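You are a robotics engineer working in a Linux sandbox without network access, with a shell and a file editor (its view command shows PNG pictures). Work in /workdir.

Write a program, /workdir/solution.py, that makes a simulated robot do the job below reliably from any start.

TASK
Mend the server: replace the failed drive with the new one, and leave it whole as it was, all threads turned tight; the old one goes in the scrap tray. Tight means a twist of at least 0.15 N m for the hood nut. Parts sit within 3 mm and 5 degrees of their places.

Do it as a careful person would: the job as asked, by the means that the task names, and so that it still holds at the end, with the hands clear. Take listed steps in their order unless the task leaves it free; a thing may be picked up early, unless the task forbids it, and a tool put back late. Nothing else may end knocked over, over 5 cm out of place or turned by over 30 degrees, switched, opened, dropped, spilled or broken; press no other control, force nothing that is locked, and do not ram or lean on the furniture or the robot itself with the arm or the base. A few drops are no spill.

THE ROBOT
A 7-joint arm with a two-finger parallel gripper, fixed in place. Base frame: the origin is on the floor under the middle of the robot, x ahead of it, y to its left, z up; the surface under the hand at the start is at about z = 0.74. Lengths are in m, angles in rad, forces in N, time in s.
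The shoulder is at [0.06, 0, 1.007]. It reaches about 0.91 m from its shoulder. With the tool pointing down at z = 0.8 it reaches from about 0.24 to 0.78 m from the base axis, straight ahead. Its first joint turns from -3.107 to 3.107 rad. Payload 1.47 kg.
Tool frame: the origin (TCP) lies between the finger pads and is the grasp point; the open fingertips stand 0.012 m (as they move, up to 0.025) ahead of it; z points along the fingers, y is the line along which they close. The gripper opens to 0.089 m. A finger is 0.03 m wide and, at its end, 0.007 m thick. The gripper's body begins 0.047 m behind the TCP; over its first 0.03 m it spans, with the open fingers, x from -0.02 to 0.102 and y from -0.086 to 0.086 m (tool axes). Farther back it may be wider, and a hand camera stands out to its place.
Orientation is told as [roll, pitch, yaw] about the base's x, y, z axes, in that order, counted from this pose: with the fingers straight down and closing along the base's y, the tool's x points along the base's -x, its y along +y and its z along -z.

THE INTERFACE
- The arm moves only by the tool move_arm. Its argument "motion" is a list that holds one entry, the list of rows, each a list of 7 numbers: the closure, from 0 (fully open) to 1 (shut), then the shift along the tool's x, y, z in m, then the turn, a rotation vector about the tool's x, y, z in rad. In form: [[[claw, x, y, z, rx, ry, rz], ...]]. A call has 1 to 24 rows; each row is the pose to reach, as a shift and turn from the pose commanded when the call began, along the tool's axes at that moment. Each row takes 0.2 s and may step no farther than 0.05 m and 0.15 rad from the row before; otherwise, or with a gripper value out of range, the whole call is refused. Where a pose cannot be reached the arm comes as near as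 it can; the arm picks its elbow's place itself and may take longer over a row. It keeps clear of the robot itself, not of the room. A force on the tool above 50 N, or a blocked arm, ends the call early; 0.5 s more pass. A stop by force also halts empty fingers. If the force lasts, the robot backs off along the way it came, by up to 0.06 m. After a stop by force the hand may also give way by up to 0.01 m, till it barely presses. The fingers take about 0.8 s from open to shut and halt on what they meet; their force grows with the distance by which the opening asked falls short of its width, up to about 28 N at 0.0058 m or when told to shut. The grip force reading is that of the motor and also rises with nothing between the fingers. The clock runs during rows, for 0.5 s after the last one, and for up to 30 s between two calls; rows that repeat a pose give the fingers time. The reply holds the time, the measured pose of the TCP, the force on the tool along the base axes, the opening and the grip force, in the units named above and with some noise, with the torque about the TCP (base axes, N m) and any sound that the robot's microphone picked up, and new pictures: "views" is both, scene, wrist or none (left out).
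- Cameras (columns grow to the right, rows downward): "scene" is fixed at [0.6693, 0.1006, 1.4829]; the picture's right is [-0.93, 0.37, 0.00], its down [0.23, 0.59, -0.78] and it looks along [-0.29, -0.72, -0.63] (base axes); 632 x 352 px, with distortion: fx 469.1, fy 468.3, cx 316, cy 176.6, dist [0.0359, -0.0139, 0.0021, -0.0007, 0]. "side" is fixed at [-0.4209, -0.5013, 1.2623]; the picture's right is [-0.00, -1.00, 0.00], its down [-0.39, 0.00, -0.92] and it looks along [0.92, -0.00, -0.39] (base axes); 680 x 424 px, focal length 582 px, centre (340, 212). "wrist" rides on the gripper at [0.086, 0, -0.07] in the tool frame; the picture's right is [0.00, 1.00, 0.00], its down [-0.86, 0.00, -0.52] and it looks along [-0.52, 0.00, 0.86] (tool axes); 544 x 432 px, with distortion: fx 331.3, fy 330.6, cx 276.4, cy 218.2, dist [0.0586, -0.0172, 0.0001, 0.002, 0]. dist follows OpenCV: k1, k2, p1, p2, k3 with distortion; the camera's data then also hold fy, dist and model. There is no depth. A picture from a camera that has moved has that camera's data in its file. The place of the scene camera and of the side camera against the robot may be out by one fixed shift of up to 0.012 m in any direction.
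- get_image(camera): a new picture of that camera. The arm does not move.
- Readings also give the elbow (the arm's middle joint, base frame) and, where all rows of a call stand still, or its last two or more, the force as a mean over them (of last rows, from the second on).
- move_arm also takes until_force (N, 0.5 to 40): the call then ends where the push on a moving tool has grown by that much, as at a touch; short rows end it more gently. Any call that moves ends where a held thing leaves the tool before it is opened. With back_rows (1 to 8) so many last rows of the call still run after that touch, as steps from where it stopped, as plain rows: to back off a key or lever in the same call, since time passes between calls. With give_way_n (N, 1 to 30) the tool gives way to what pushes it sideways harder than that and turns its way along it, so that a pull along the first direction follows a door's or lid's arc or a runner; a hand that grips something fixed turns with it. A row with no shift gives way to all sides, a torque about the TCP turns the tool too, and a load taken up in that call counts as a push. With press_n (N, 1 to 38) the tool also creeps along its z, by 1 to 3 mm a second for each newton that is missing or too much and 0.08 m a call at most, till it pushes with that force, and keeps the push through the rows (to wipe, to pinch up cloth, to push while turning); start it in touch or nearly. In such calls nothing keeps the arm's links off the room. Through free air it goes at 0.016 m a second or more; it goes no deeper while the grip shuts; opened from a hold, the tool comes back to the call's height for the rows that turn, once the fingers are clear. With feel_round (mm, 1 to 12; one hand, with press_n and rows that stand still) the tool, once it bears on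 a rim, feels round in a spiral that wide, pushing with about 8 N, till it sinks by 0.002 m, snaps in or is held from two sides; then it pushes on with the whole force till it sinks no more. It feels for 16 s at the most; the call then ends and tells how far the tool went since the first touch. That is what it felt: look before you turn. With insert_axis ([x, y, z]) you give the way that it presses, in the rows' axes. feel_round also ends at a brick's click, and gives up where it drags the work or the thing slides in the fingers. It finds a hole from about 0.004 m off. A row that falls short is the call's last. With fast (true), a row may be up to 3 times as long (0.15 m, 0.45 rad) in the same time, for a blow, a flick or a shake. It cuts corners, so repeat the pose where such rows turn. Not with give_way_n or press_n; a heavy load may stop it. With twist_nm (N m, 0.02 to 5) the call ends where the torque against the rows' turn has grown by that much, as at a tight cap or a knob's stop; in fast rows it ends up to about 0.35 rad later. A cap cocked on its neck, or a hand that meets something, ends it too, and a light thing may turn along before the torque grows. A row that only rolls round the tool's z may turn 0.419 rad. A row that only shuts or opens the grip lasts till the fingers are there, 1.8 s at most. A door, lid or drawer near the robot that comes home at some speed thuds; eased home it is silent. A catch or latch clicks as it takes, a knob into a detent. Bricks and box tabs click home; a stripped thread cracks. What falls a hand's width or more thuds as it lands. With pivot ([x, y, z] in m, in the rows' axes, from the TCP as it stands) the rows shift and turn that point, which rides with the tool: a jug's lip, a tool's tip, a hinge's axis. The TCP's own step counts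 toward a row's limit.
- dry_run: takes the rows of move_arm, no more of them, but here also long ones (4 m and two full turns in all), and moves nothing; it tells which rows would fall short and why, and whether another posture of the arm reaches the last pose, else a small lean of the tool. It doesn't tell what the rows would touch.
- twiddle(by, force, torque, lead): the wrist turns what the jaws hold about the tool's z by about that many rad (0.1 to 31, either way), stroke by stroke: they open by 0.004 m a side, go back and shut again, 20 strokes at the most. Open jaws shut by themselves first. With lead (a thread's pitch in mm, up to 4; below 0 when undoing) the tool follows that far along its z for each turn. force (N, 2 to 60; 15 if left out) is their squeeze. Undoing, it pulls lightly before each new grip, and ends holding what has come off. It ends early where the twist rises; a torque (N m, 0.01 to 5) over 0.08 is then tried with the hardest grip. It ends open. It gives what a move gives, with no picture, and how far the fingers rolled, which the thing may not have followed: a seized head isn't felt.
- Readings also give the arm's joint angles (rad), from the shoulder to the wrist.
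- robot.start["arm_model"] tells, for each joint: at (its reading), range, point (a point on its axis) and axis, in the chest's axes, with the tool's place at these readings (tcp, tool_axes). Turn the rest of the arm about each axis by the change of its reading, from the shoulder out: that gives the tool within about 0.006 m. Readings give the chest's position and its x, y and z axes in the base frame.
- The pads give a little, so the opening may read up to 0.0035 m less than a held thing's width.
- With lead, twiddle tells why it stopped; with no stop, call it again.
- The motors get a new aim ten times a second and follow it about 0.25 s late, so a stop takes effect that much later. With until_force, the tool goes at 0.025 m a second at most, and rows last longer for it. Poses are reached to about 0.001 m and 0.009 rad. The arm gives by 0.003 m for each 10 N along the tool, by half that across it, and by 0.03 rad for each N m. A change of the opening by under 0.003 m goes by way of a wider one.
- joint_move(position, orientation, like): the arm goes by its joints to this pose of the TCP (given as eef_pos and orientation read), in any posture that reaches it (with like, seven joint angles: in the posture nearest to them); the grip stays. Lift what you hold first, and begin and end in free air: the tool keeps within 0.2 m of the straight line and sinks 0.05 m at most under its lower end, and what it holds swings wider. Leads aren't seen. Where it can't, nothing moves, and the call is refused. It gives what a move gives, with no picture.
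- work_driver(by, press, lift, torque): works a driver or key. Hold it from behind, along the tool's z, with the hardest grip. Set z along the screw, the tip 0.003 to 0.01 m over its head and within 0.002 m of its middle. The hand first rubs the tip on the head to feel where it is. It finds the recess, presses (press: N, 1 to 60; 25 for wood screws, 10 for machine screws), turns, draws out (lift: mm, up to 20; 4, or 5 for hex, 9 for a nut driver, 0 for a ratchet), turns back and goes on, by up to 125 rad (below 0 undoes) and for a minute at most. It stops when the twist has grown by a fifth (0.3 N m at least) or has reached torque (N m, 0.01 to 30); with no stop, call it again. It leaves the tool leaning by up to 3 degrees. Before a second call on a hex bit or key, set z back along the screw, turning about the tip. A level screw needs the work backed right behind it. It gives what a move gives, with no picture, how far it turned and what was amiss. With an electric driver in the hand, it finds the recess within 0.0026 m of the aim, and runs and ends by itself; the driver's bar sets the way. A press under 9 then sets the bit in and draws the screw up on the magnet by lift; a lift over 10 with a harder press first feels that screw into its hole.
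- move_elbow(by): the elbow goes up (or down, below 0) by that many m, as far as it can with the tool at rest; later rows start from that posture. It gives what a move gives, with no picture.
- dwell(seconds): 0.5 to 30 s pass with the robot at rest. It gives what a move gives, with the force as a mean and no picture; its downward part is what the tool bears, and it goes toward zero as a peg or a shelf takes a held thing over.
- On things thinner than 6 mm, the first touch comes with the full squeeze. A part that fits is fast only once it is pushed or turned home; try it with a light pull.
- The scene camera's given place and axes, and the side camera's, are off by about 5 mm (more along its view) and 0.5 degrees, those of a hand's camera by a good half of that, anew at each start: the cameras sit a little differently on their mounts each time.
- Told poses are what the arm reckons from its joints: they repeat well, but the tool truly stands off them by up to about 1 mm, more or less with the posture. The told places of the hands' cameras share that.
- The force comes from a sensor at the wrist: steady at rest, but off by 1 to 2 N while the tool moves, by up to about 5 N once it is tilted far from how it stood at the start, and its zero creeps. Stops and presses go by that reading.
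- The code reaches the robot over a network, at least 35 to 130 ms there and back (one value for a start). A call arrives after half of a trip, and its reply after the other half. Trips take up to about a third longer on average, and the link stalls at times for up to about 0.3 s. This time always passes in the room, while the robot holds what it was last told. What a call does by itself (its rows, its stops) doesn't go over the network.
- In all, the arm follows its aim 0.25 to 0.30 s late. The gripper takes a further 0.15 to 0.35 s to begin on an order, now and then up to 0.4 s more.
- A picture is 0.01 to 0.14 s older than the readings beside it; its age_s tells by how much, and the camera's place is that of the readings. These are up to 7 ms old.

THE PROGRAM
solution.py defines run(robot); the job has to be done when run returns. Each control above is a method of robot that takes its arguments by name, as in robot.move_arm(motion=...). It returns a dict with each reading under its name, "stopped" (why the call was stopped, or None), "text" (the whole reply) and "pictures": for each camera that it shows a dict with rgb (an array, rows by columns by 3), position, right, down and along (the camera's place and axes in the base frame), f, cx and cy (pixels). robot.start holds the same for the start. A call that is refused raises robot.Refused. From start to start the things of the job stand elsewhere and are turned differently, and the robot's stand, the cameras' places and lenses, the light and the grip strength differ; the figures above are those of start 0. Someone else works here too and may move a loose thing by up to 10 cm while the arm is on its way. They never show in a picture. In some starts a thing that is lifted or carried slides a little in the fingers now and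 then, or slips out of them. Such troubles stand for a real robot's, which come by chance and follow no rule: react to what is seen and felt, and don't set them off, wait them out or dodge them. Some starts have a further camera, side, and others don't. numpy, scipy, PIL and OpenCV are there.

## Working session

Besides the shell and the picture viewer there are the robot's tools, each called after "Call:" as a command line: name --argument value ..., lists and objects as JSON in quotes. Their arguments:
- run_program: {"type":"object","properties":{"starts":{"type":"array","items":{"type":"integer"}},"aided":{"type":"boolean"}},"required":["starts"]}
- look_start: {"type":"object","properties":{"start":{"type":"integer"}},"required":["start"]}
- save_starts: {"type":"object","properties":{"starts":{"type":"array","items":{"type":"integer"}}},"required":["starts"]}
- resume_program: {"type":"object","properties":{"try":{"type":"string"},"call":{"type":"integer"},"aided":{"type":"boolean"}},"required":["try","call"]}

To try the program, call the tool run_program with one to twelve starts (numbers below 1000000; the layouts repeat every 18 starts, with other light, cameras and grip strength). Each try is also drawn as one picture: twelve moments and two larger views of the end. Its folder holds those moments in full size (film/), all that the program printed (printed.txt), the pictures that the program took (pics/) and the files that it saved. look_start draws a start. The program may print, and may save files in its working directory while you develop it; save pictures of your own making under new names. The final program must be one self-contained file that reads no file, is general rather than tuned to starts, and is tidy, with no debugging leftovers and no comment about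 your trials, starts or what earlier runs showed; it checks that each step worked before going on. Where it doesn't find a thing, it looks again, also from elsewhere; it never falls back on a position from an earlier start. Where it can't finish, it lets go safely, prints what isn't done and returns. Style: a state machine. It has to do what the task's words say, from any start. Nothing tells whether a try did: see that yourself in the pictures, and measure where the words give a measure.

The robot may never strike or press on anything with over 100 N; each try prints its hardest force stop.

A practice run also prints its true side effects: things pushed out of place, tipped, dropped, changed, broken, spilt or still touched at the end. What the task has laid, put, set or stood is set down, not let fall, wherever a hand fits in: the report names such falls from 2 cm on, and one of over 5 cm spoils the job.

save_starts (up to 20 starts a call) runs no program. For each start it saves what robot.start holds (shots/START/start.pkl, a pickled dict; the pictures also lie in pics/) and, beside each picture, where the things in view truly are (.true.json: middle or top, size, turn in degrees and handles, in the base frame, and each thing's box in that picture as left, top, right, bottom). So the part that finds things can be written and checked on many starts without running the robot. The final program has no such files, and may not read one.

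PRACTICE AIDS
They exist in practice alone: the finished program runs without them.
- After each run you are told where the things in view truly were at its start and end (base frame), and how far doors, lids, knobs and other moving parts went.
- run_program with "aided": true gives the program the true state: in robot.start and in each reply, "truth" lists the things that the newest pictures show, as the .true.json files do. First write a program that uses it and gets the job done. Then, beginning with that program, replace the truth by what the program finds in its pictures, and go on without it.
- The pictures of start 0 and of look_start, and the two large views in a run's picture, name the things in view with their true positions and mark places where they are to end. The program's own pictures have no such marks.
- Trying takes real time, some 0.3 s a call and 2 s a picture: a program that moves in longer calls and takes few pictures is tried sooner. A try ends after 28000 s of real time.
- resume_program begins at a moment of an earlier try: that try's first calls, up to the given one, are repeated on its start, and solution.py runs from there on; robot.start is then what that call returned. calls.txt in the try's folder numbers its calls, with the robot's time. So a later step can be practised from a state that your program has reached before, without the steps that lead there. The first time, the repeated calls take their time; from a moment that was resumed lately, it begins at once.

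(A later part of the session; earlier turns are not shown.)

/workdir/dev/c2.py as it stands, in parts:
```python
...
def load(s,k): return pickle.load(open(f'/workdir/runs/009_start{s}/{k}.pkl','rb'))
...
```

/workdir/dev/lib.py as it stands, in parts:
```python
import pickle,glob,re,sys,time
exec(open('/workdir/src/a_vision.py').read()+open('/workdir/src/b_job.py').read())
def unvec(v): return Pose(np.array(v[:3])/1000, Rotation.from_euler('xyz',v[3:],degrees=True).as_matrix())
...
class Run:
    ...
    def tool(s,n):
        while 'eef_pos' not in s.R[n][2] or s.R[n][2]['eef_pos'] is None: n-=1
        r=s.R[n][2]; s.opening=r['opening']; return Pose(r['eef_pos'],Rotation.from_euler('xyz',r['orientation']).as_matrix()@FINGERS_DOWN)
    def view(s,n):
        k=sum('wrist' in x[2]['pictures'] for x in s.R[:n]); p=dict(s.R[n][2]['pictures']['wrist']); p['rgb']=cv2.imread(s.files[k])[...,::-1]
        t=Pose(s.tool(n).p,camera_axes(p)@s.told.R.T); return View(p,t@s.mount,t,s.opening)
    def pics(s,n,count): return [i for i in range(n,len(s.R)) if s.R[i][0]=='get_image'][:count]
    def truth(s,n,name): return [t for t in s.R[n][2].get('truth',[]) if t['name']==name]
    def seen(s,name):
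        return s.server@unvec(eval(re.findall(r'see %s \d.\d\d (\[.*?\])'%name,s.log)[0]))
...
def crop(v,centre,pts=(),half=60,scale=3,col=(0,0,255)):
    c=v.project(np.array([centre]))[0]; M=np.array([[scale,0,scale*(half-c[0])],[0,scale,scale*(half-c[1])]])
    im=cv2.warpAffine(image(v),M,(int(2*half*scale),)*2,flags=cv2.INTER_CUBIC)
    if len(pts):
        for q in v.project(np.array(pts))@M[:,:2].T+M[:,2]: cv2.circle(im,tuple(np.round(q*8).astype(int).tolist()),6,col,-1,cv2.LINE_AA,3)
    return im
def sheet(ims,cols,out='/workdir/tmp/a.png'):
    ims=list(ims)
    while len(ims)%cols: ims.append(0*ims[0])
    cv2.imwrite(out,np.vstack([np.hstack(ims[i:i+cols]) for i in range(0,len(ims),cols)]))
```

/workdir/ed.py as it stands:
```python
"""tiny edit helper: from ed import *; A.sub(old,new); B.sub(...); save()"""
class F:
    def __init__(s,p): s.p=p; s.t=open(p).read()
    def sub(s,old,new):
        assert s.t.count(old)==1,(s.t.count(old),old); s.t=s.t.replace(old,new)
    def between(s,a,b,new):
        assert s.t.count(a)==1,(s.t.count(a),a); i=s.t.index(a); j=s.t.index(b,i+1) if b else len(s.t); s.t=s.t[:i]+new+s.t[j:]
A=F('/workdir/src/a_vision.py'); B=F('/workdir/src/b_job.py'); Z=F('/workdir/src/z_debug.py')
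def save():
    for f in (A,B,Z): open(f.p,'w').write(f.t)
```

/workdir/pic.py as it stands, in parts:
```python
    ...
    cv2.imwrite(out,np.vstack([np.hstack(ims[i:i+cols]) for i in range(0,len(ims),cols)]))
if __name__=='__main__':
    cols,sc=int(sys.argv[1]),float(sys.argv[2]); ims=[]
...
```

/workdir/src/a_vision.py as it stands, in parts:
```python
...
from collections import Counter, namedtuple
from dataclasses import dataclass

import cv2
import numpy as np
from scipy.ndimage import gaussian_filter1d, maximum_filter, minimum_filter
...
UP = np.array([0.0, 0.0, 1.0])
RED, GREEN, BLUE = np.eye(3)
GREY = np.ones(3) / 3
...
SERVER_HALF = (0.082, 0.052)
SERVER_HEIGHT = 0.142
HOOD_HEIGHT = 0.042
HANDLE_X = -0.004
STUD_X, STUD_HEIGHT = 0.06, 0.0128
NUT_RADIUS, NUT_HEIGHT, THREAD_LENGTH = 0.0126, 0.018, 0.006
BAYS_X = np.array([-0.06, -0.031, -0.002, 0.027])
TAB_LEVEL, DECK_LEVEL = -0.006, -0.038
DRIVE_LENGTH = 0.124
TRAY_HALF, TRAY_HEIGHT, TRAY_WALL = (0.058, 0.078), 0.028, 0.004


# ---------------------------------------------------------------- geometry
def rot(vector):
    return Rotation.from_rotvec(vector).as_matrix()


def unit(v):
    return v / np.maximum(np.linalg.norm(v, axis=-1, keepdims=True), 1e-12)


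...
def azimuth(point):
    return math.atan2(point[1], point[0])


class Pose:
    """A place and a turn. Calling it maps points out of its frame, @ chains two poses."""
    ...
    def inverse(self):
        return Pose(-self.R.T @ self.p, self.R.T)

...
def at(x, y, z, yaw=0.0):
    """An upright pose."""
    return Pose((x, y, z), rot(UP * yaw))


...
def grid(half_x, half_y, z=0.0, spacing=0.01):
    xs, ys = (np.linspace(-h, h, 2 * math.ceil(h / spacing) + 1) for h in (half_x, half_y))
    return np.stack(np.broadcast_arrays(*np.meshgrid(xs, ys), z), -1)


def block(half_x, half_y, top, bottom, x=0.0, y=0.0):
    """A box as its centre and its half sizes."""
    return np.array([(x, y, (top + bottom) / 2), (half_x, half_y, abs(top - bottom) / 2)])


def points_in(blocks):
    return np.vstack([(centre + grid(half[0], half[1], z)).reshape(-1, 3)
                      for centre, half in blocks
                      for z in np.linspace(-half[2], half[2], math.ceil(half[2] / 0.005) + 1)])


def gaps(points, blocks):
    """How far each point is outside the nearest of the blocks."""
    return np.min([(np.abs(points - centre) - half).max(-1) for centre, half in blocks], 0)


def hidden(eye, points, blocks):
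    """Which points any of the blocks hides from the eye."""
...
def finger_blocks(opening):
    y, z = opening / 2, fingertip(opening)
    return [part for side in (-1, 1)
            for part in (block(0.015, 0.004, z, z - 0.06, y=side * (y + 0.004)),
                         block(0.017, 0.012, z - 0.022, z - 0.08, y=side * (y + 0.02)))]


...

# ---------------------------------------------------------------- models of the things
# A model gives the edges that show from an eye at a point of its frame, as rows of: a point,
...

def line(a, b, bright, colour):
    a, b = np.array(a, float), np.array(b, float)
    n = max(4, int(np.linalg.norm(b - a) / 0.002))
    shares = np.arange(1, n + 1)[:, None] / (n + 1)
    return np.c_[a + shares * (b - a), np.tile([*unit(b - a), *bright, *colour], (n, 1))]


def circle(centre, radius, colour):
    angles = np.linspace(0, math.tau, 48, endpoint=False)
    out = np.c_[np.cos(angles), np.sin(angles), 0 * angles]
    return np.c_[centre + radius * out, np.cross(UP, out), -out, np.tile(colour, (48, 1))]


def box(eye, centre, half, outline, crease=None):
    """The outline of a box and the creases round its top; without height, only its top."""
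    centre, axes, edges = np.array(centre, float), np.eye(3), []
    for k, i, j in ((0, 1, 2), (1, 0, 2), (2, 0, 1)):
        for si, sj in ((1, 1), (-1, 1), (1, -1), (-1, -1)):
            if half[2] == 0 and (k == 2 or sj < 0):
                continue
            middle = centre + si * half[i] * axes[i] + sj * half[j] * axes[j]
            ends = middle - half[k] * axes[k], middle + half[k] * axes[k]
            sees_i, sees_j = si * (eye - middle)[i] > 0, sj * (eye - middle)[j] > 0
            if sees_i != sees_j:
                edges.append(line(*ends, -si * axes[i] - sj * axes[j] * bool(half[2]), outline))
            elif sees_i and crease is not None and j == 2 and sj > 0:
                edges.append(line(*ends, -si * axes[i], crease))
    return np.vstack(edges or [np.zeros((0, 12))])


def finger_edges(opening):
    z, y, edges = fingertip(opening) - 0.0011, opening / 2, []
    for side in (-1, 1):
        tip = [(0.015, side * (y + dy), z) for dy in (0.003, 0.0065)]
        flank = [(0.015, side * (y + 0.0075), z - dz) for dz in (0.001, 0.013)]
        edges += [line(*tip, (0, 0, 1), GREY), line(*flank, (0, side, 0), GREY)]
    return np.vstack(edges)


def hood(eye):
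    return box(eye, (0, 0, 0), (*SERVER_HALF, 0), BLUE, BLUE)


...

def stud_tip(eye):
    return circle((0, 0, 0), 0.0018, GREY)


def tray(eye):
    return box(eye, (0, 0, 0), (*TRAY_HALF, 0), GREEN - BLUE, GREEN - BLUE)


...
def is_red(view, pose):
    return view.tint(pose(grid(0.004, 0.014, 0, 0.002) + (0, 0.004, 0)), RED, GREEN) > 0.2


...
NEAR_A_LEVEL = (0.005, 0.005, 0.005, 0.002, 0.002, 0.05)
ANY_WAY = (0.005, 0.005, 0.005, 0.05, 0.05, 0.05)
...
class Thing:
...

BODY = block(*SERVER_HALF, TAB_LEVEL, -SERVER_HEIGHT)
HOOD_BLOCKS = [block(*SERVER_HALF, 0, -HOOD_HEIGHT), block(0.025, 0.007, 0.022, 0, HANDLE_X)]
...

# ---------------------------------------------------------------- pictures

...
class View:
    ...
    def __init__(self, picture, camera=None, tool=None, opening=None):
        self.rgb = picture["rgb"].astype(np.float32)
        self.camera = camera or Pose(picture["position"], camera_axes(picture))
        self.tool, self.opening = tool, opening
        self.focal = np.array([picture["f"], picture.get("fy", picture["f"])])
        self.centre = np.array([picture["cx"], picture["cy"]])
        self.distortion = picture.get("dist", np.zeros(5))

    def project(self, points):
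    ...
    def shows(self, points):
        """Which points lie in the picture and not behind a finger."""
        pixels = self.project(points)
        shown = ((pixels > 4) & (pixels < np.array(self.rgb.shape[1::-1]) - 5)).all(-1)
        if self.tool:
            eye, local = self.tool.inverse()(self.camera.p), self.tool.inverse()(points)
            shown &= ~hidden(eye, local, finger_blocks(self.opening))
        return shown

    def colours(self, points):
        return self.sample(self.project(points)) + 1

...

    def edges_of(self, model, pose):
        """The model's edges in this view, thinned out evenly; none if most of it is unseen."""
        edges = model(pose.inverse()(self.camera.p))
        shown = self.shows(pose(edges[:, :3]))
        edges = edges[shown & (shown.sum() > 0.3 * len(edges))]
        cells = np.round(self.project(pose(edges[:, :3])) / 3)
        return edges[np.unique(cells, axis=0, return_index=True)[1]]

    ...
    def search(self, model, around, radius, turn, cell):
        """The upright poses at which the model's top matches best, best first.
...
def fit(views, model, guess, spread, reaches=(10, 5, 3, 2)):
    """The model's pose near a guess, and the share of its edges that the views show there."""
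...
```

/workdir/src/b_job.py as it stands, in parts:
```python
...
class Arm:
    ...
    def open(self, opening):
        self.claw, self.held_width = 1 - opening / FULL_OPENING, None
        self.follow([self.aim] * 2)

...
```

View /workdir/tmp/a.png

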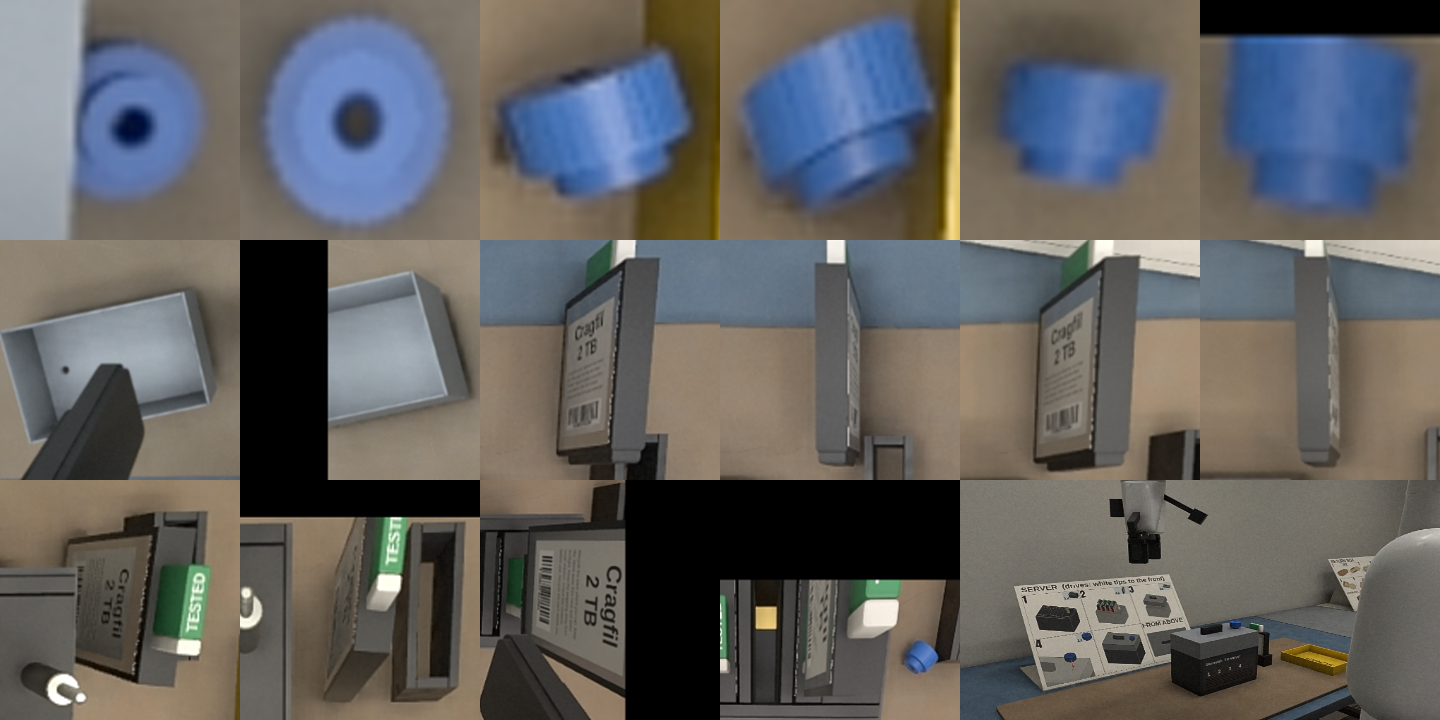

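```bash
cd /workdir && cat > dev/m3.py <<'E'
exec(open('/workdir/dev/lib.py').read())
from collections import defaultdict
D=defaultdict(list)
def feat(c): l=np.log(c); return np.stack([l[...,0]-l[...,1],l[...,2]-l[...,1],l[...,1]],-1)
for d in sorted(glob.glob('/workdir/runs/01[56]_*')):
    r=Run(d.split('/')[-1]); S=r.server; L=r.log.split('\n')
    def pic_after(tag):
        on=False
        for l in L:
            on|=l.startswith(tag)
            if on and ' PIC' in l: return int(l.split()[0])
    def add(v,name,pts):
        pts=pts.reshape(-1,3); pts=pts[v.shows(pts)]
        b=S(grid(0.3,0.17,-0.142,0.02)).reshape(-1,3); b=np.median(feat(v.colours(b[v.shows(b)])),0)
        if len(pts): D[name].append(np.median(feat(v.colours(pts)),0)-b)
        D['board abs'].append(b)
    v=r.view(pic_after('== unscrew_nut'))
    add(v,'hood top',S(grid(0.07,0.01,0)+(0,0.03,0))); add(v,'handle',S(grid(0.015,0.003,0.022,0.002))); add(v,'nut top',S(circle((0.06,0,0.018),0.008,RED)[:,:3]))
    add(v,'hood side',S(grid(0,0.04,-0.02)+(0.082,0,0))); add(v,'server side',S(grid(0,0.04,-0.09)+(0.082,0,0)))
    add(v,'tray',r.seen('scrap tray')(grid(0.04,0.06,-0.024))); add(v,'floor',S(grid(0.2,0.02,-0.142)+(0.15,-0.26,0))); add(v,'table',S(grid(0.1,0.002,-0.15,0.004)+(0.15,-0.205,0)))
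    add(v,'green top',r.seen('new drive')(grid(0.004,0.015,0,0.002)+(0,0.003,0)))
    v=r.view(pic_after('== pull_old_drive'))
    add(v,'deck',S(grid(0.005,0.01,-0.038,0.003)+(0.065,0.03,0))); add(v,'tip',S(grid(0.002,0.001,-0.006,0.001)+(-0.031,-0.0166,0)))
    add(v,'green side',S(grid(0,0.012,-0.016,0.002)+(-0.055,0.003,0)))
    for x in BAYS_X:
        if is_red(v,S@at(x,0,TAB_LEVEL)): add(v,'red top',S(grid(0.004,0.015,-0.006,0.002)+(x,0.003,0)))
    for n,x in enumerate(r.R):
        if x[0]!='get_image': continue
        for t in r.truth(n,'failed drive')+r.truth(n,'drive'):
            if t.get('tilt')==90 and t['centre'][2]<0.762: add(r.view(n),'label flat',np.array(t['centre'])+grid(0.025,0.025,0.0085,0.005))
        for t in r.truth(n,'hood nut'):
            if t.get('tilt')==90 and t['centre'][2]>0.7 and S.inverse()(t['centre'])[0]>0.13 and r.tool(n).p[2]>0.97 and np.linalg.norm(r.tool(n).p[:2]-t['centre'][:2])<0.15: add(r.view(n),'nut side',np.array(t['centre'])+grid(0.006,0.006,0,0.002))
        for t in r.truth(n,'server hood'):
            if t.get('tilt')==180: add(r.view(n),'hood inside',np.array(t['centre'])+grid(0.02,0.02,0,0.005))
for k,v in D.items():
    v=np.array(v); print('%-12s %3d'%(k,len(v)),*['%5.2f %5.2f %5.2f |'%tuple(np.percentile(v[:,i],[5,50,95])) for i in range(3)])
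E
python dev/m3.py
```

```text
board abs    380  0.10  0.17  0.20 | -0.27 -0.25 -0.16 |  4.40  4.57  4.71 |
hood side     16 -0.12 -0.11 -0.09 |  0.12  0.15  0.16 | -0.61 -0.51 -0.42 |
server side   16 -0.07 -0.05 -0.04 |  0.06  0.09  0.10 | -1.15 -1.04 -0.99 |
tray          16  0.02  0.02  0.03 | -0.80 -0.71 -0.64 |  0.47  0.52  0.56 |
floor         16 -0.15 -0.13 -0.12 |  0.16  0.17  0.19 | -0.65 -0.55 -0.36 |
table         16 -0.36 -0.35 -0.33 |  0.35  0.36  0.37 | -0.42 -0.27 -0.16 |
deck          16 -0.16 -0.16 -0.15 |  0.20  0.20  0.21 | -0.48 -0.40 -0.36 |
tip           16 -0.19 -0.15 -0.13 |  0.16  0.18  0.20 |  0.89  0.91  0.95 |
green side    16 -1.17 -1.06 -0.95 | -0.42 -0.36 -0.31 | -1.03 -0.95 -0.86 |
red top       16  0.47  0.57  0.66 |  0.15  0.15  0.17 | -0.17 -0.08  0.08 |
label flat    87 -0.16 -0.15 -0.13 |  0.17  0.18  0.20 |  0.50  0.81  0.93 |
nut top        4 -0.73 -0.59 -0.53 |  0.74  0.77  0.83 | -0.05  0.04  0.05 |
nut side      57 -0.69 -0.60 -0.54 |  0.73  0.78  0.84 | -0.26 -0.04  0.09 |
hood inside    9 -0.18 -0.18 -0.17 |  0.22  0.23  0.24 |  0.27  0.32  0.41 |
```

```bash
cd /workdir && python - <<'E'
from ed import *
A.sub("NUT_RADIUS, NUT_HEIGHT, THREAD_LENGTH = 0.0126, 0.018, 0.006",
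"NUT_RADIUS, NUT_HEIGHT, THREAD_LENGTH = 0.0126, 0.018, 0.006\nKNURL_HEIGHT, BOSS_RADIUS = 0.013, 0.008")
A.sub("""TRAY_HALF, TRAY_HEIGHT, TRAY_WALL = (0.058, 0.078), 0.028, 0.004
""","""TRAY_HALF, TRAY_HEIGHT, TRAY_WALL = (0.058, 0.078), 0.028, 0.004
STAND_HEIGHT = 0.034
""")
A.between("# ---------------------------------------------------------------- models of the things","def line(a, b","""# ---------------------------------------------------------------- shapes

HOOD_SHELL = block(*SERVER_HALF, 0, -HOOD_HEIGHT)
HANDLE = block(0.025, 0.007, 0.022, 0, HANDLE_X)
HOOD_BLOCKS = [block(*SERVER_HALF, 0, -0.002), HANDLE, *walls(SERVER_HALF, HOOD_HEIGHT, 0.002)]
TAB = block(0.005, 0.01665, 0, -0.02, y=0.00335)
WHITE_TIP = block(0.0049, 0.0033, 0, -0.02, y=-0.0166)
CASE = block(0.0085, 0.038, -0.02, -0.12)
LABELS = block(0.0085, 0.0341, -0.025, -0.114)
DRIVE_BLOCKS = [TAB, WHITE_TIP, CASE, block(0.006, 0.03, -0.12, -DRIVE_LENGTH)]
SERVER_BLOCKS = [block(*SERVER_HALF, DECK_LEVEL - 0.006, -SERVER_HEIGHT),
                 block(0.078, 0.048, DECK_LEVEL, -SERVER_HEIGHT),
                 block(0.007, 0.007, STUD_HEIGHT, DECK_LEVEL, STUD_X)]
BOARD = block(0.6, 0.4, -SERVER_HEIGHT, -0.3)
STAND = block(0.014, 0.045, STAND_HEIGHT - DRIVE_LENGTH, -DRIVE_LENGTH)
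LEAFLET = Pose((0, 0.175, -0.15), rot((-0.6, 0, 0))), [block(0.35, 0.1, 0.33, 0, y=0.1)]


# ---------------------------------------------------------------- edges
# A model gives the edges that show from an eye at a point of its frame, as rows of: a point,
# the edge's direction, the side that is brighter, and the mix of colours in which it is.

NO_EDGES = np.zeros((0, 12))


""")
A.sub("""def points_in(blocks):""","""def walls(half, height, thickness):
    x, y = np.array(half) - thickness / 2
    return [wall for side in (-1, 1)
            for wall in (block(thickness / 2, half[1], 0, -height, x=side * x),
                         block(half[0], thickness / 2, 0, -height, y=side * y))]


def points_in(blocks):""")
A.between("def box(eye, centre","def finger_edges",'''def face(eye, box, colour, axis=None):
    """The rim of a box's face: the one across an axis, or else the one most toward the eye."""
    centre, half = box
    k = np.abs(eye - centre).argmax() if axis is None else axis
    middle = centre + np.sign(eye - centre) * half * np.eye(3)[k]
    u, v = np.delete(np.diag(half), k, 0)
    return np.vstack([line(middle + out - along, middle + out + along, -unit(out), colour)
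                      for out, along in ((u, v), (-u, v), (v, u), (-v, u))])


def outline(eye, box, colour, crease=None):
    """The outline of a box, and the creases round its top."""
    (centre, half), axes, edges = box, np.eye(3), [NO_EDGES]
    for k, i, j in ((0, 1, 2), (1, 0, 2), (2, 0, 1)):
        for si, sj in ((1, 1), (-1, 1), (1, -1), (-1, -1)):
            middle = centre + si * half[i] * axes[i] + sj * half[j] * axes[j]
            ends = middle - half[k] * axes[k], middle + half[k] * axes[k]
            sees_i, sees_j = si * (eye - middle)[i] > 0, sj * (eye - middle)[j] > 0
            if sees_i != sees_j:
                edges.append(line(*ends, -si * axes[i] - sj * axes[j], colour))
            elif sees_i and crease is not None and j == 2 and sj > 0:
                edges.append(line(*ends, -si * axes[i], crease))
    return np.vstack(edges)


def drum(eye, radius, top, bottom, colour, crease=None):
    """The outline of an upright cylinder, and the crease round its top."""
    edges = []
    for z, side in ((top, 1), (bottom, -1)):
        rim = circle((0, 0, z), radius, colour)
        sees_wall = (rim[:, 6:9] * (eye - rim[:, :3])).sum(1) < 0
        sees_end = side * (eye[2] - z) > 0
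        if sees_end and side > 0 and crease is not None:
            edges.append(circle((0, 0, z), radius, crease)[sees_wall])
        rim[:, 8] = -side
        edges.append(rim[sees_wall != sees_end])
    if math.hypot(*eye[:2]) > radius:
        for side in (-1, 1):
            out = rot(UP * (azimuth(eye) + side * math.acos(radius / math.hypot(*eye[:2]))))[:, 0]
            edges.append(line(radius * out + UP * top, radius * out + UP * bottom, -out, colour))
    return np.vstack(edges)


''')
A.between("def hood(eye):","def stud_tip(eye):",'''def hood_top(eye):
    return face(eye, HOOD_SHELL, BLUE, 2)


def hood(eye):
    hole = circle((STUD_X, 0, 0), 0.0034, -BLUE)
    return np.vstack([face(eye, HOOD_SHELL, BLUE), hole if eye[2] > 0.03 else NO_EDGES])


def nut(eye):
    boss = drum(eye, BOSS_RADIUS, -KNURL_HEIGHT, -NUT_HEIGHT, BLUE - RED)
    rays = boss[:, :3] + np.linspace(-0.03, 0.03, 31)[:, None, None] * unit(boss[:, :3] - eye)
    on_knurl = ((np.hypot(rays[..., 0], rays[..., 1]) < NUT_RADIUS)
                & (np.abs(rays[..., 2] + KNURL_HEIGHT / 2) < KNURL_HEIGHT / 2 - 0.0005)).any(0)
    hole = circle((0, 0, 0 if eye[2] > 0 else -NUT_HEIGHT), 0.0032, -BLUE)
    return np.vstack([drum(eye, NUT_RADIUS, 0, -KNURL_HEIGHT, BLUE - RED, RED), boss[~on_knurl],
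                      hole if abs(unit(eye)[2]) > 0.6 else NO_EDGES])


def tab(colour, eye):
    edges = outline(eye, TAB, colour)
    return np.vstack([edges[edges[:, 1] > -0.0132], face(eye, WHITE_TIP, BLUE)])


def drive(colour, eye):
    case, knob = outline(eye, CASE, -RED, BLUE), tab(colour, eye)
    label = face(eye, LABELS, GREY, 0) if abs(unit(eye - LABELS[0])[0]) > 0.35 else NO_EDGES
    return np.vstack([case[~hidden(eye, case[:, :3], [TAB, WHITE_TIP])], label,
                      knob[~hidden(eye, knob[:, :3], [CASE])]])


def open_server(eye):
    rim = face(eye, block(0.0818, 0.0523, -0.0435, -0.0435), -RED, 2)
    rim[(rim[:, 6:9] * (eye - rim[:, :3])).sum(1) < 0, 9:] = GREY
    collar = circle((STUD_X, 0, -0.004), 0.00665, GREY)
    tips = [face(eye, WHITE_TIP + [(x, 0, TAB_LEVEL), (0, 0, 0)], BLUE, 2) for x in BAYS_X]
    return np.vstack([rim, collar, *tips])


''')
A.sub("    return box(eye, (0, 0, 0), (*TRAY_HALF, 0), GREEN - BLUE, GREEN - BLUE)\n",'''    return face(eye, block(*TRAY_HALF, 0, 0), GREEN - BLUE, 2)


# ---------------------------------------------------------------- paints
# A paint is told by its red and blue against its green, and by its green: all as logarithms,
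# less those of the work board. A thing's skin is rows of: a point, its area as a normal, a paint.

Paint = IntEnum("Paint", "BOARD TABLE YELLOW DARK PALE BLUE GREEN RED", start=0)
PALETTE = np.array([(0, 0, 0), (-0.35, 0.36, -0.3), (0, -0.7, 0.5), (-0.13, 0.16, -0.6),
                    (-0.17, 0.2, 0.6), (-0.55, 0.72, 0), (-0.9, -0.25, -0.3), (0.57, 0.15, -0.1)])


def shade(colours):
    red, green, blue = np.moveaxis(np.log(colours + 1), -1, 0)
    return np.stack([red - green, blue - green, green], -1)


def box_skin(box, paint, spacing, axes=range(3)):
    (centre, half), rows = box, []
    for k in axes:
        counts = np.where(np.arange(3) == k, 1, np.ceil(2 * half / spacing)).astype(int)
        cells = (np.indices(counts).reshape(3, -1).T + 0.5) / counts * 2 - 1
        area = 4 * np.delete(half, k).prod() / len(cells)
        for normal in (np.eye(3)[k], -np.eye(3)[k]):
            rows += [(*centre + half * (cell + normal), *area * normal, paint) for cell in cells]
    return np.array(rows)


def drum_skin(radius, top, bottom, paint):
    rows, sector = [], math.tau / 12
    for out in (rot(UP * sector * k)[:, 0] for k in range(12)):
        for z, side in ((top, 1), (bottom, -1)):
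            rows += [(*0.75 * radius * out + UP * z, *UP * side * sector * radius ** 2 / 2, paint),
                     (*radius * out + UP * (z - side * (top - bottom) / 4),
                      *out * sector * radius * (top - bottom) / 2, paint)]
    return np.array(rows)


def drive_skin(paint):
    return np.vstack([box_skin(TAB, paint, 0.009), box_skin(WHITE_TIP, Paint.PALE, 0.01),
                      box_skin(LABELS, Paint.PALE, 0.016, [0]),
                      box_skin(CASE, Paint.DARK, 0.014, [1, 2])])


NUT_SKIN = np.vstack([drum_skin(NUT_RADIUS, 0, -KNURL_HEIGHT, Paint.BLUE),
                      drum_skin(BOSS_RADIUS, -KNURL_HEIGHT, -NUT_HEIGHT, Paint.BLUE)[
                          np.arange(48) % 4 != 0]])
HOOD_SKIN = np.vstack([box_skin(HOOD_SHELL, Paint.PALE, 0.018),
                       box_skin(HANDLE, Paint.DARK, 0.014) * (1, 1, 1, 3, 3, 3, 1)])


# ---------------------------------------------------------------- the things
''')
A.sub("from dataclasses import dataclass\n","from dataclasses import dataclass\nfrom enum import IntEnum\nfrom functools import partial\n")
A.between("BODY = block(*SERVER_HALF, TAB_LEVEL","# ---------------------------------------------------------------- pictures",'''CLOSED_SERVER = Thing("server", hood_top, has_nut, [], 0.004, resting=NEAR_A_LEVEL)
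OPEN_SERVER = Thing("open server", open_server, has_tabs, [], turn=0.6)
STUD = Thing("stud", stud_tip, any_colour, [], 0.0005, 0)
TRAY = Thing("scrap tray", tray, is_yellow, walls(TRAY_HALF, TRAY_HEIGHT, TRAY_WALL), 0.003,
             math.pi / 2)
NUT = Thing("nut", nut, is_blue, [block(NUT_RADIUS, NUT_RADIUS, 0, -NUT_HEIGHT)], turn=0)
HOOD = Thing("hood", hood, has_handle, HOOD_BLOCKS, 0.003, math.pi / 2, NEAR_A_LEVEL)
OLD_DRIVE = Thing("failed drive", partial(tab, RED - GREEN), is_red, DRIVE_BLOCKS)
NEW_DRIVE = Thing("new drive", partial(tab, GREEN - RED), is_green, DRIVE_BLOCKS)
NUT.whole, NUT.skin, NUT.mark = nut, NUT_SKIN, (Paint.BLUE, block(0.01, 0.01, 0, -0.016))
HOOD.whole, HOOD.skin, HOOD.mark = hood, HOOD_SKIN, (Paint.PALE, HOOD_SHELL)
OLD_DRIVE.whole, OLD_DRIVE.skin, OLD_DRIVE.mark = partial(drive, RED - GREEN), drive_skin(Paint.RED), (Paint.RED, TAB)
NEW_DRIVE.whole, NEW_DRIVE.skin, NEW_DRIVE.mark = partial(drive, GREEN - RED), drive_skin(Paint.GREEN), (Paint.GREEN, TAB)


''')
A.sub("        self.tool, self.opening = tool, opening\n","        self.tool, self.opening = tool, opening\n        self.screens = [(tool, finger_blocks(opening))] if tool else []\n")
A.between("        if self.tool:\n            eye, local","        return shown\n","""        for pose, blocks in self.screens:
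            shown &= ~hidden(pose.inverse()(self.camera.p), pose.inverse()(points), blocks)
""")
A.sub('"""Which points lie in the picture and not behind a finger."""','"""Which points lie in the picture and not behind a finger or another known screen."""')
A.sub("""    def edges_of(self, model, pose):""",'''    def paints(self, board):
        """For each paint, a picture of where it shows: from -1 for no, by 0 for unseen, to 1."""
        shades = shade(cv2.GaussianBlur(self.rgb, (0, 0), 0.8)) - board
        shades[..., 2] = np.clip(shades[..., 2], -0.6, 0.6)
        far = np.linalg.norm((shades - PALETTE[:, None, None]) * (1, 1, 0.18), axis=-1)
        seen = np.pad(np.ones(np.array(far.shape[1:]) - 2), 1)
        for part in finger_blocks(self.opening):
            pixels = self.project(self.tool(points_in([part])))
            cv2.fillConvexPoly(seen, cv2.convexHull(pixels.astype(np.int32)), 0)
        return np.array([np.clip((np.delete(far, paint, 0).min(0) - far[paint]) / 0.06, -1, 1)
                         * seen for paint in Paint], np.float32)

    def look_up(self, pictures, which, points):
        columns, rows = np.moveaxis(np.round(self.project(points)).astype(int), -1, 0)
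        return pictures[which, rows.clip(0, len(self.rgb) - 1),
                        columns.clip(0, self.rgb.shape[1] - 1)]

    def edges_of(self, model, pose):''')
A.t+='''

def blurred(pictures, pixels):
    return np.array([cv2.GaussianBlur(picture, (0, 0), pixels) for picture in pictures])


def marks(views, paints, thing, around):
    """Where over the board two or more views agree on the paint that marks the thing."""
    paint, (_, half) = thing.mark
    spacing = np.median(half) / 2
    points = around(np.stack([grid(0.3, 0.22, z, spacing) for z in np.arange(0, 0.27, spacing)]))
    votes = sum(view.look_up(blurred(np.maximum(seen[[paint]], 0), 800 * spacing), 0, points)
                for view, seen in zip(views, paints))
    peaks = (votes == maximum_filter(votes, 7)) & (votes > 0.9)
    return points[peaks][np.argsort(-votes[peaks])]


def agreement(views, paints, skin, turns, places):
    """For many poses: how much of the skin shows its paint, less how much doesn't, by area.

    A pale face counts only as far as it faces up, to the light.
    """
    points = skin[:, :3] @ turns.transpose(0, 2, 1) + places[:, None]
    normals = skin[:, 3:6] @ turns.transpose(0, 2, 1)
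    which = skin[:, 6].astype(int)
    lit = np.where(which == Paint.PALE, np.clip(2 * unit(normals)[..., 2] - 0.6, 0, 1), 1)
    return sum((np.maximum((normals * unit(view.camera.p - points)).sum(-1), 0) * lit
                * view.look_up(seen, which, points)).sum(1)
               for view, seen in zip(views, paints)), points[..., 2].min(1)


def likely_poses(views, paints, thing, mark, floor):
    """Poses in any attitude, with the thing's mark near a point, that agree best with the
    paints: from many turns at random, the best are varied in ever smaller steps."""
    random, (centre, half) = np.random.default_rng(0), thing.mark[1]
    skin = thing.skin - np.r_[centre, np.zeros(4)]
    turns = Rotation.random(3000, random).as_matrix()[:, None]
    places = np.tile(mark, (3000, 1, 1))
    for scale, kept in zip(0.75 ** np.arange(12), (48, 32, 24, 16, 12, 12, 8, 8, 6, 6, 6, 6)):
        scores, lowest = agreement(views, [blurred(seen, 1 + 4 * scale) for seen in paints], skin,
                                   turns.reshape(-1, 3, 3), places.reshape(-1, 3))
        scores = (scores - 0.3 * np.maximum(floor - lowest, 0)).reshape(len(turns), -1)
        families = np.argsort(-scores.max(1))[:kept]
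        best = families, scores.argmax(1)[families]
        steps = random.normal(size=(2, kept, 40, 3)) * scale * (np.arange(40) > 0)[:, None]
        turns = rot(0.25 * steps[0].reshape(-1, 3)).reshape(kept, 40, 3, 3) @ turns[best][:, None]
        places = places[best][:, None] + 0.3 * np.median(half) * steps[1]
    return [(Pose(p, R) @ Pose(-centre), score)
            for p, R, score in zip(places[:, 0], turns[:, 0], scores[best])]
'''
save()
E
cat > dev/f1.py <<'E'
exec(open('/workdir/src/a_vision.py').read())
import pickle,glob,re,sys,time
src=open('/workdir/dev/lib.py').read().split('\n',2)[2]; exec(src)
rows=pickle.load(open('/workdir/tmp/drops016.pkl','rb'))
TH={'nut':(NUT,'hood nut',(0,0,-0.009),22),'hood':(HOOD,'server hood',(0,0,-0.01),125),'failed drive':(OLD_DRIVE,'failed drive',(0,0,-0.062),85),'new drive':(NEW_DRIVE,'drive',(0,0,-0.062),85)}
def case(name,row):
    thing,tn,c,half=TH[name]; r=Run('016s'+row[0]); S=r.server; ns=row[2]; views=[r.view(n) for n in ns]
    T=[t for k in ns for t in r.truth(k,tn) if tn!='drive' or np.abs(S.inverse()(t['centre'])-(0,0,-0.068))[1:].max()>0.004]
    v0=r.view(r.pics(int(re.search(r'== unscrew_nut\n(\d+)',r.log)[1]),1)[0]); b=S(grid(0.3,0.17,-0.142,0.02)).reshape(-1,3); board=np.median(shade(v0.colours(b[v0.shows(b)])-1),0)
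    return r,S,views,T,board
if __name__=='__main__':
  name=sys.argv[1]; thing,tn,c,half=TH[name]; ims=[]
  for row in rows[name]:
    r,S,views,T,board=case(name,row); t0=time.time()
    for v in views: v.screens.append((S,SERVER_BLOCKS[:1]))
    paints=[v.paints(board) for v in views]; around=at(*views[0].camera.p[:2],S.p[2]-0.142,S.yaw)
    M=marks(views,paints,thing,around); t1=time.time()
    if thing is NEW_DRIVE: M=[m for m in M if gaps(S.inverse()(m),[block(0.06,0.02,0,-0.03,-0.016)])>0.003]
    found=[]
    for m in M[:3]:
        for P,sc in likely_poses(views,paints,thing,m,around.p[2]-0.01):
            vs=[v for v in views if len(v.edges_of(thing.whole,P))>=6]
            if len(vs)<2: continue
            for G in (P,P@at(0,0,0,math.pi)):
                Q,sh=fit(vs,thing.whole,G,ANY_WAY); found.append((sh,sc,Q,P,vs))
    tr=T and np.array(T[0]['centre'])
    if not found: print(row[0],'none',len(M),T and np.round(S.inverse()(tr)*1000)); continue
    sh,sc,Q,P,vs=max(found,key=lambda f:f[0]*f[1]); tilt=lambda P:round(math.degrees(math.acos(np.clip(P.R[2,2],-1,1))))
    print(row[0],len(M),'views',len(vs),'share %.2f score %.1f (max %.2f %.1f)'%(sh,sc*1e4,max(f[0] for f in found),max(f[1] for f in found)*1e4),'err paint',T and np.round((P(c)-tr)*1000),tilt(P),'edge',T and np.round((Q(c)-tr)*1000,1),tilt(Q),'true',T and T[0].get('tilt'),'t %.1f %.1f'%(t1-t0,time.time()-t1))
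    v=max(vs,key=lambda v:len(v.edges_of(thing.whole,Q))); ims.append(crop(v,Q(c),Q(v.edges_of(thing.whole,Q)[:,:3]),half,120/half))
  sheet(ims,6,'/workdir/tmp/f_%s.png'%name[:3])
E
(python dev/f1.py nut > tmp/o1.txt 2>&1; python dev/f1.py hood >> tmp/o1.txt 2>&1) & (python dev/f1.py "failed drive" > tmp/o2.txt 2>&1; python dev/f1.py "new drive" >> tmp/o2.txt 2>&1); wait; cat tmp/o1.txt tmp/o2.txt
```

```text
19 11 views 4 share 0.45 score 20.4 (max 0.48 20.4) err paint [ 0.  1. -1.] 172 edge [ 2.2 -0.7  0.3] 171 true 90 t 0.6 3.5
20 8 views 4 share 0.85 score 19.5 (max 0.85 19.5) err paint [ 0.  1. -3.] 160 edge [ 0.2  0.5 -0. ] 172 true 180 t 0.5 4.0
21 11 views 4 share 0.52 score 20.1 (max 0.52 20.2) err paint [ 2.  0. -2.] 170 edge [ 2.7  1.2 -0.6] 171 true 90 t 0.6 3.3
22 14 views 4 share 0.53 score 20.8 (max 0.53 20.8) err paint [ 0.  0. -5.] 174 edge [ 1.5 -1.5 -0.8] 173 true 90 t 0.6 3.8
23 7 views 4 share 0.88 score 18.7 (max 0.88 18.7) err paint [ 1. -1.  3.] 175 edge [ 0.3 -0.6  1.7] 177 true 180 t 0.6 3.8
24 none 0 [ 431.  447. -878.]
25 16 views 3 share 0.80 score 9.7 (max 0.80 9.7) err paint [-0. -1. -1.] 93 edge [-0.2  0.3 -0.9] 89 true 90 t 0.5 3.0
26 none 0 [ 212. -323. -881.]
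27 14 views 4 share 0.73 score 14.7 (max 0.73 14.7) err paint [-0. -1. -4.] 102 edge [ 0.1 -0.7 -3.2] 95 true 90 t 0.5 3.7
28 14 views 4 share 0.88 score 24.0 (max 0.88 24.0) err paint [1. 0. 5.] 173 edge [ 1.3 -0.   8. ] 174 true 0 t 0.5 3.7
29 13 views 4 share 0.85 score 24.0 (max 0.85 24.0) err paint [1. 0. 4.] 169 edge [0.3 0.6 6.2] 172 true 0 t 0.4 3.8
34 14 views 4 share 0.83 score 26.2 (max 0.83 26.2) err paint [-0.  0. -0.] 167 edge [0.2 0.3 4.6] 167 true 0 t 0.4 3.8
19 4 views 4 share 0.92 score 619.1 (max 0.94 619.1) err paint [2. 2. 0.] 4 edge [-0.6  0.4  0.2] 0 true 0 t 0.4 6.0
20 8 views 4 share 0.52 score 262.2 (max 0.52 262.2) err paint [ 23. -45. -11.] 72 edge [ 27.  -47.4 -10.5] 62 true 37 t 0.4 6.3
21 1 views 4 share 0.94 score 621.0 (max 0.94 625.5) err paint [2. 4. 5.] 6 edge [0.1 1.  0.4] 0 true 0 t 0.4 2.3
22 5 views 4 share 0.96 score 632.6 (max 1.00 632.6) err paint [-0.  3.  0.] 4 edge [-0.1 -0.5  1.1] 0 true 0 t 0.4 5.7
23 5 views 4 share 0.79 score 598.3 (max 0.79 598.6) err paint [ 4.  2. -7.] 9 edge [-0.2 -0.5  1.8] 3 true 4 t 0.4 5.1
24 6 views 4 share 0.96 score 573.3 (max 0.96 573.3) err paint [ 6.  2. -3.] 11 edge [0.1 0.3 0.8] 6 true 6 t 0.4 4.8
25 5 views 4 share 1.00 score 645.8 (max 1.00 645.8) err paint [ 1.  0. 10.] 2 edge [-0.5 -0.   0.7] 0 true 0 t 0.4 5.3
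26 3 views 2 share 0.93 score 205.9 (max 0.93 237.3) err paint [ -6. -11.  -7.] 150 edge [ -1.1  -3.1 -19.2] 172 true 6 t 0.4 4.6
27 3 views 4 share 0.51 score 97.9 (max 0.51 108.2) err paint [17.  1.  4.] 18 edge [6.9 0.4 7. ] 14 true 180 t 0.4 5.6
28 2 views 4 share 0.91 score 113.2 (max 0.92 140.9) err paint [13. 11. -7.] 0 edge [ 1.4 -1.1 24.4] 1 true 180 t 0.3 3.6
29 1 views 3 share 0.60 score 133.8 (max 0.61 138.4) err paint [14.  1. 11.] 15 edge [ 7.9  2.8 10.9] 16 true 180 t 0.3 1.6
34 2 views 4 share 0.86 score 636.2 (max 0.87 636.2) err paint [2. 1. 3.] 3 edge [ 0.8 -0.2  1.2] 4 true 4 t 0.3 3.3
19 22 views 4 share 0.87 score 232.1 (max 0.87 232.1) err paint [0. 1. 0.] 90 edge [1.3 0.2 0.7] 91 true 90 t 0.6 5.8
20 22 views 4 share 0.88 score 258.7 (max 0.88 258.7) err paint [ 1. -1. 11.] 97 edge [0.3 0.5 0.3] 91 true 90 t 0.5 5.7
21 17 views 4 share 0.86 score 243.5 (max 0.86 243.6) err paint [ 1.  3. -4.] 86 edge [1.1 0.3 0.3] 90 true 90 t 0.6 5.6
22 14 views 4 share 0.83 score 245.2 (max 0.83 245.2) err paint [-3.  5. -6.] 87 edge [0.1 0.  1.2] 90 true 90 t 0.5 5.8
23 13 views 3 share 0.43 score 51.3 (max 0.43 51.5) err paint [ 10. -42.  -7.] 149 edge [ 10.1 -37.4   1.4] 148 true 0 t 0.6 5.9
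24 21 views 4 share 0.81 score 245.2 (max 0.81 245.2) err paint [-1. -1. -1.] 80 edge [ 0.6 -0.1 -0.6] 77 true 75 t 0.5 5.7
25 11 views 2 share 0.15 score 12.8 (max 0.18 15.8) err paint [-54. 129.  75.] 71 edge [-53.8 133.3  77.7] 76 true 86 t 0.5 4.9
26 26 views 4 share 0.85 score 248.8 (max 0.85 248.8) err paint [ 0. -3. -2.] 86 edge [ 0.3  0.2 -0.5] 79 true 79 t 0.5 5.3
27 16 views 4 share 0.77 score 253.2 (max 0.77 253.4) err paint [-1. -2. -3.] 85 edge [-0.  -1.   0.1] 81 true 80 t 0.5 6.5
28 12 views 4 share 0.84 score 258.9 (max 0.84 258.9) err paint [-1. -2.  5.] 75 edge [ 0.6 -0.5  1.3] 76 true 75 t 0.5 5.9
29 12 views 3 share 0.44 score 48.8 (max 0.44 50.1) err paint [  8. -42. -10.] 152 edge [  6.7 -36.5  -4. ] 153 true 0 t 0.5 5.2
34 19 views 4 share 0.29 score 38.4 (max 0.29 38.4) err paint [-15. -18.   2.] 25 edge [-22.1 -17.9   7.8] 31 true 0 t 0.5 4.0
19 29 views 4 share 0.26 score 40.6 (max 0.26 41.8) err paint [40. 30. 18.] 68 edge [37.  29.8 18.8] 66 true 0 t 0.5 5.5
20 26 views 3 share 0.90 score 179.2 (max 0.90 179.2) err paint [-2. -7. -6.] 56 edge [ 0.8  0.2 -0.2] 61 true 60 t 0.5 4.6
21 27 views 4 share 0.30 score 51.1 (max 0.30 53.0) err paint [42. 30. 11.] 72 edge [38.9 27.4  9.5] 68 true 0 t 0.5 6.2
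22 20 views 4 share 0.21 score 40.2 (max 0.21 52.8) err paint [] 31 edge [] 31 true [] t 0.5 5.0
23 1253 views 3 share 0.32 score 106.4 (max 0.32 107.5) err paint [133. 322. -22.] 85 edge [129.4 315.5  -7.9] 83 true 90 t 0.4 4.5
24 426 views 4 share 0.83 score 185.4 (max 0.83 185.4) err paint [ 2. -0. -3.] 50 edge [ 0.7 -0.1 -0.1] 57 true 56 t 0.4 5.0
25 26 views 4 share 0.18 score 26.7 (max 0.21 26.7) err paint [ -8.  -3. -18.] 23 edge [ -7.9  -2.2 -15.9] 21 true 0 t 0.4 3.8
26 1277 views 4 share 0.82 score 212.5 (max 0.83 212.5) err paint [ 2. -0. -0.] 93 edge [ 0.6 -0.7 -1. ] 92 true 92 t 0.5 5.5
27 31 views 2 share 0.26 score 50.3 (max 0.26 50.7) err paint [-74. 128.  59.] 76 edge [-73.5 126.5  57.4] 75 true 91 t 0.6 5.7
28 32 views 4 share 0.21 score 44.0 (max 0.21 44.0) err paint [162.  51. 104.] 55 edge [161.2  48.6 102.4] 58 true 80 t 0.6 4.4
29 361 views 4 share 0.77 score 21.5 (max 0.77 21.5) err paint [-2.  4. -9.] 8 edge [0.4 1.6 0.1] 6 true 6 t 0.6 4.5
34 15 views 3 share 0.31 score 111.3 (max 0.31 119.3) err paint [ 89. 259.  17.] 111 edge [ 98.4 273.1 -10. ] 112 true 90 t 0.6 6.1
```

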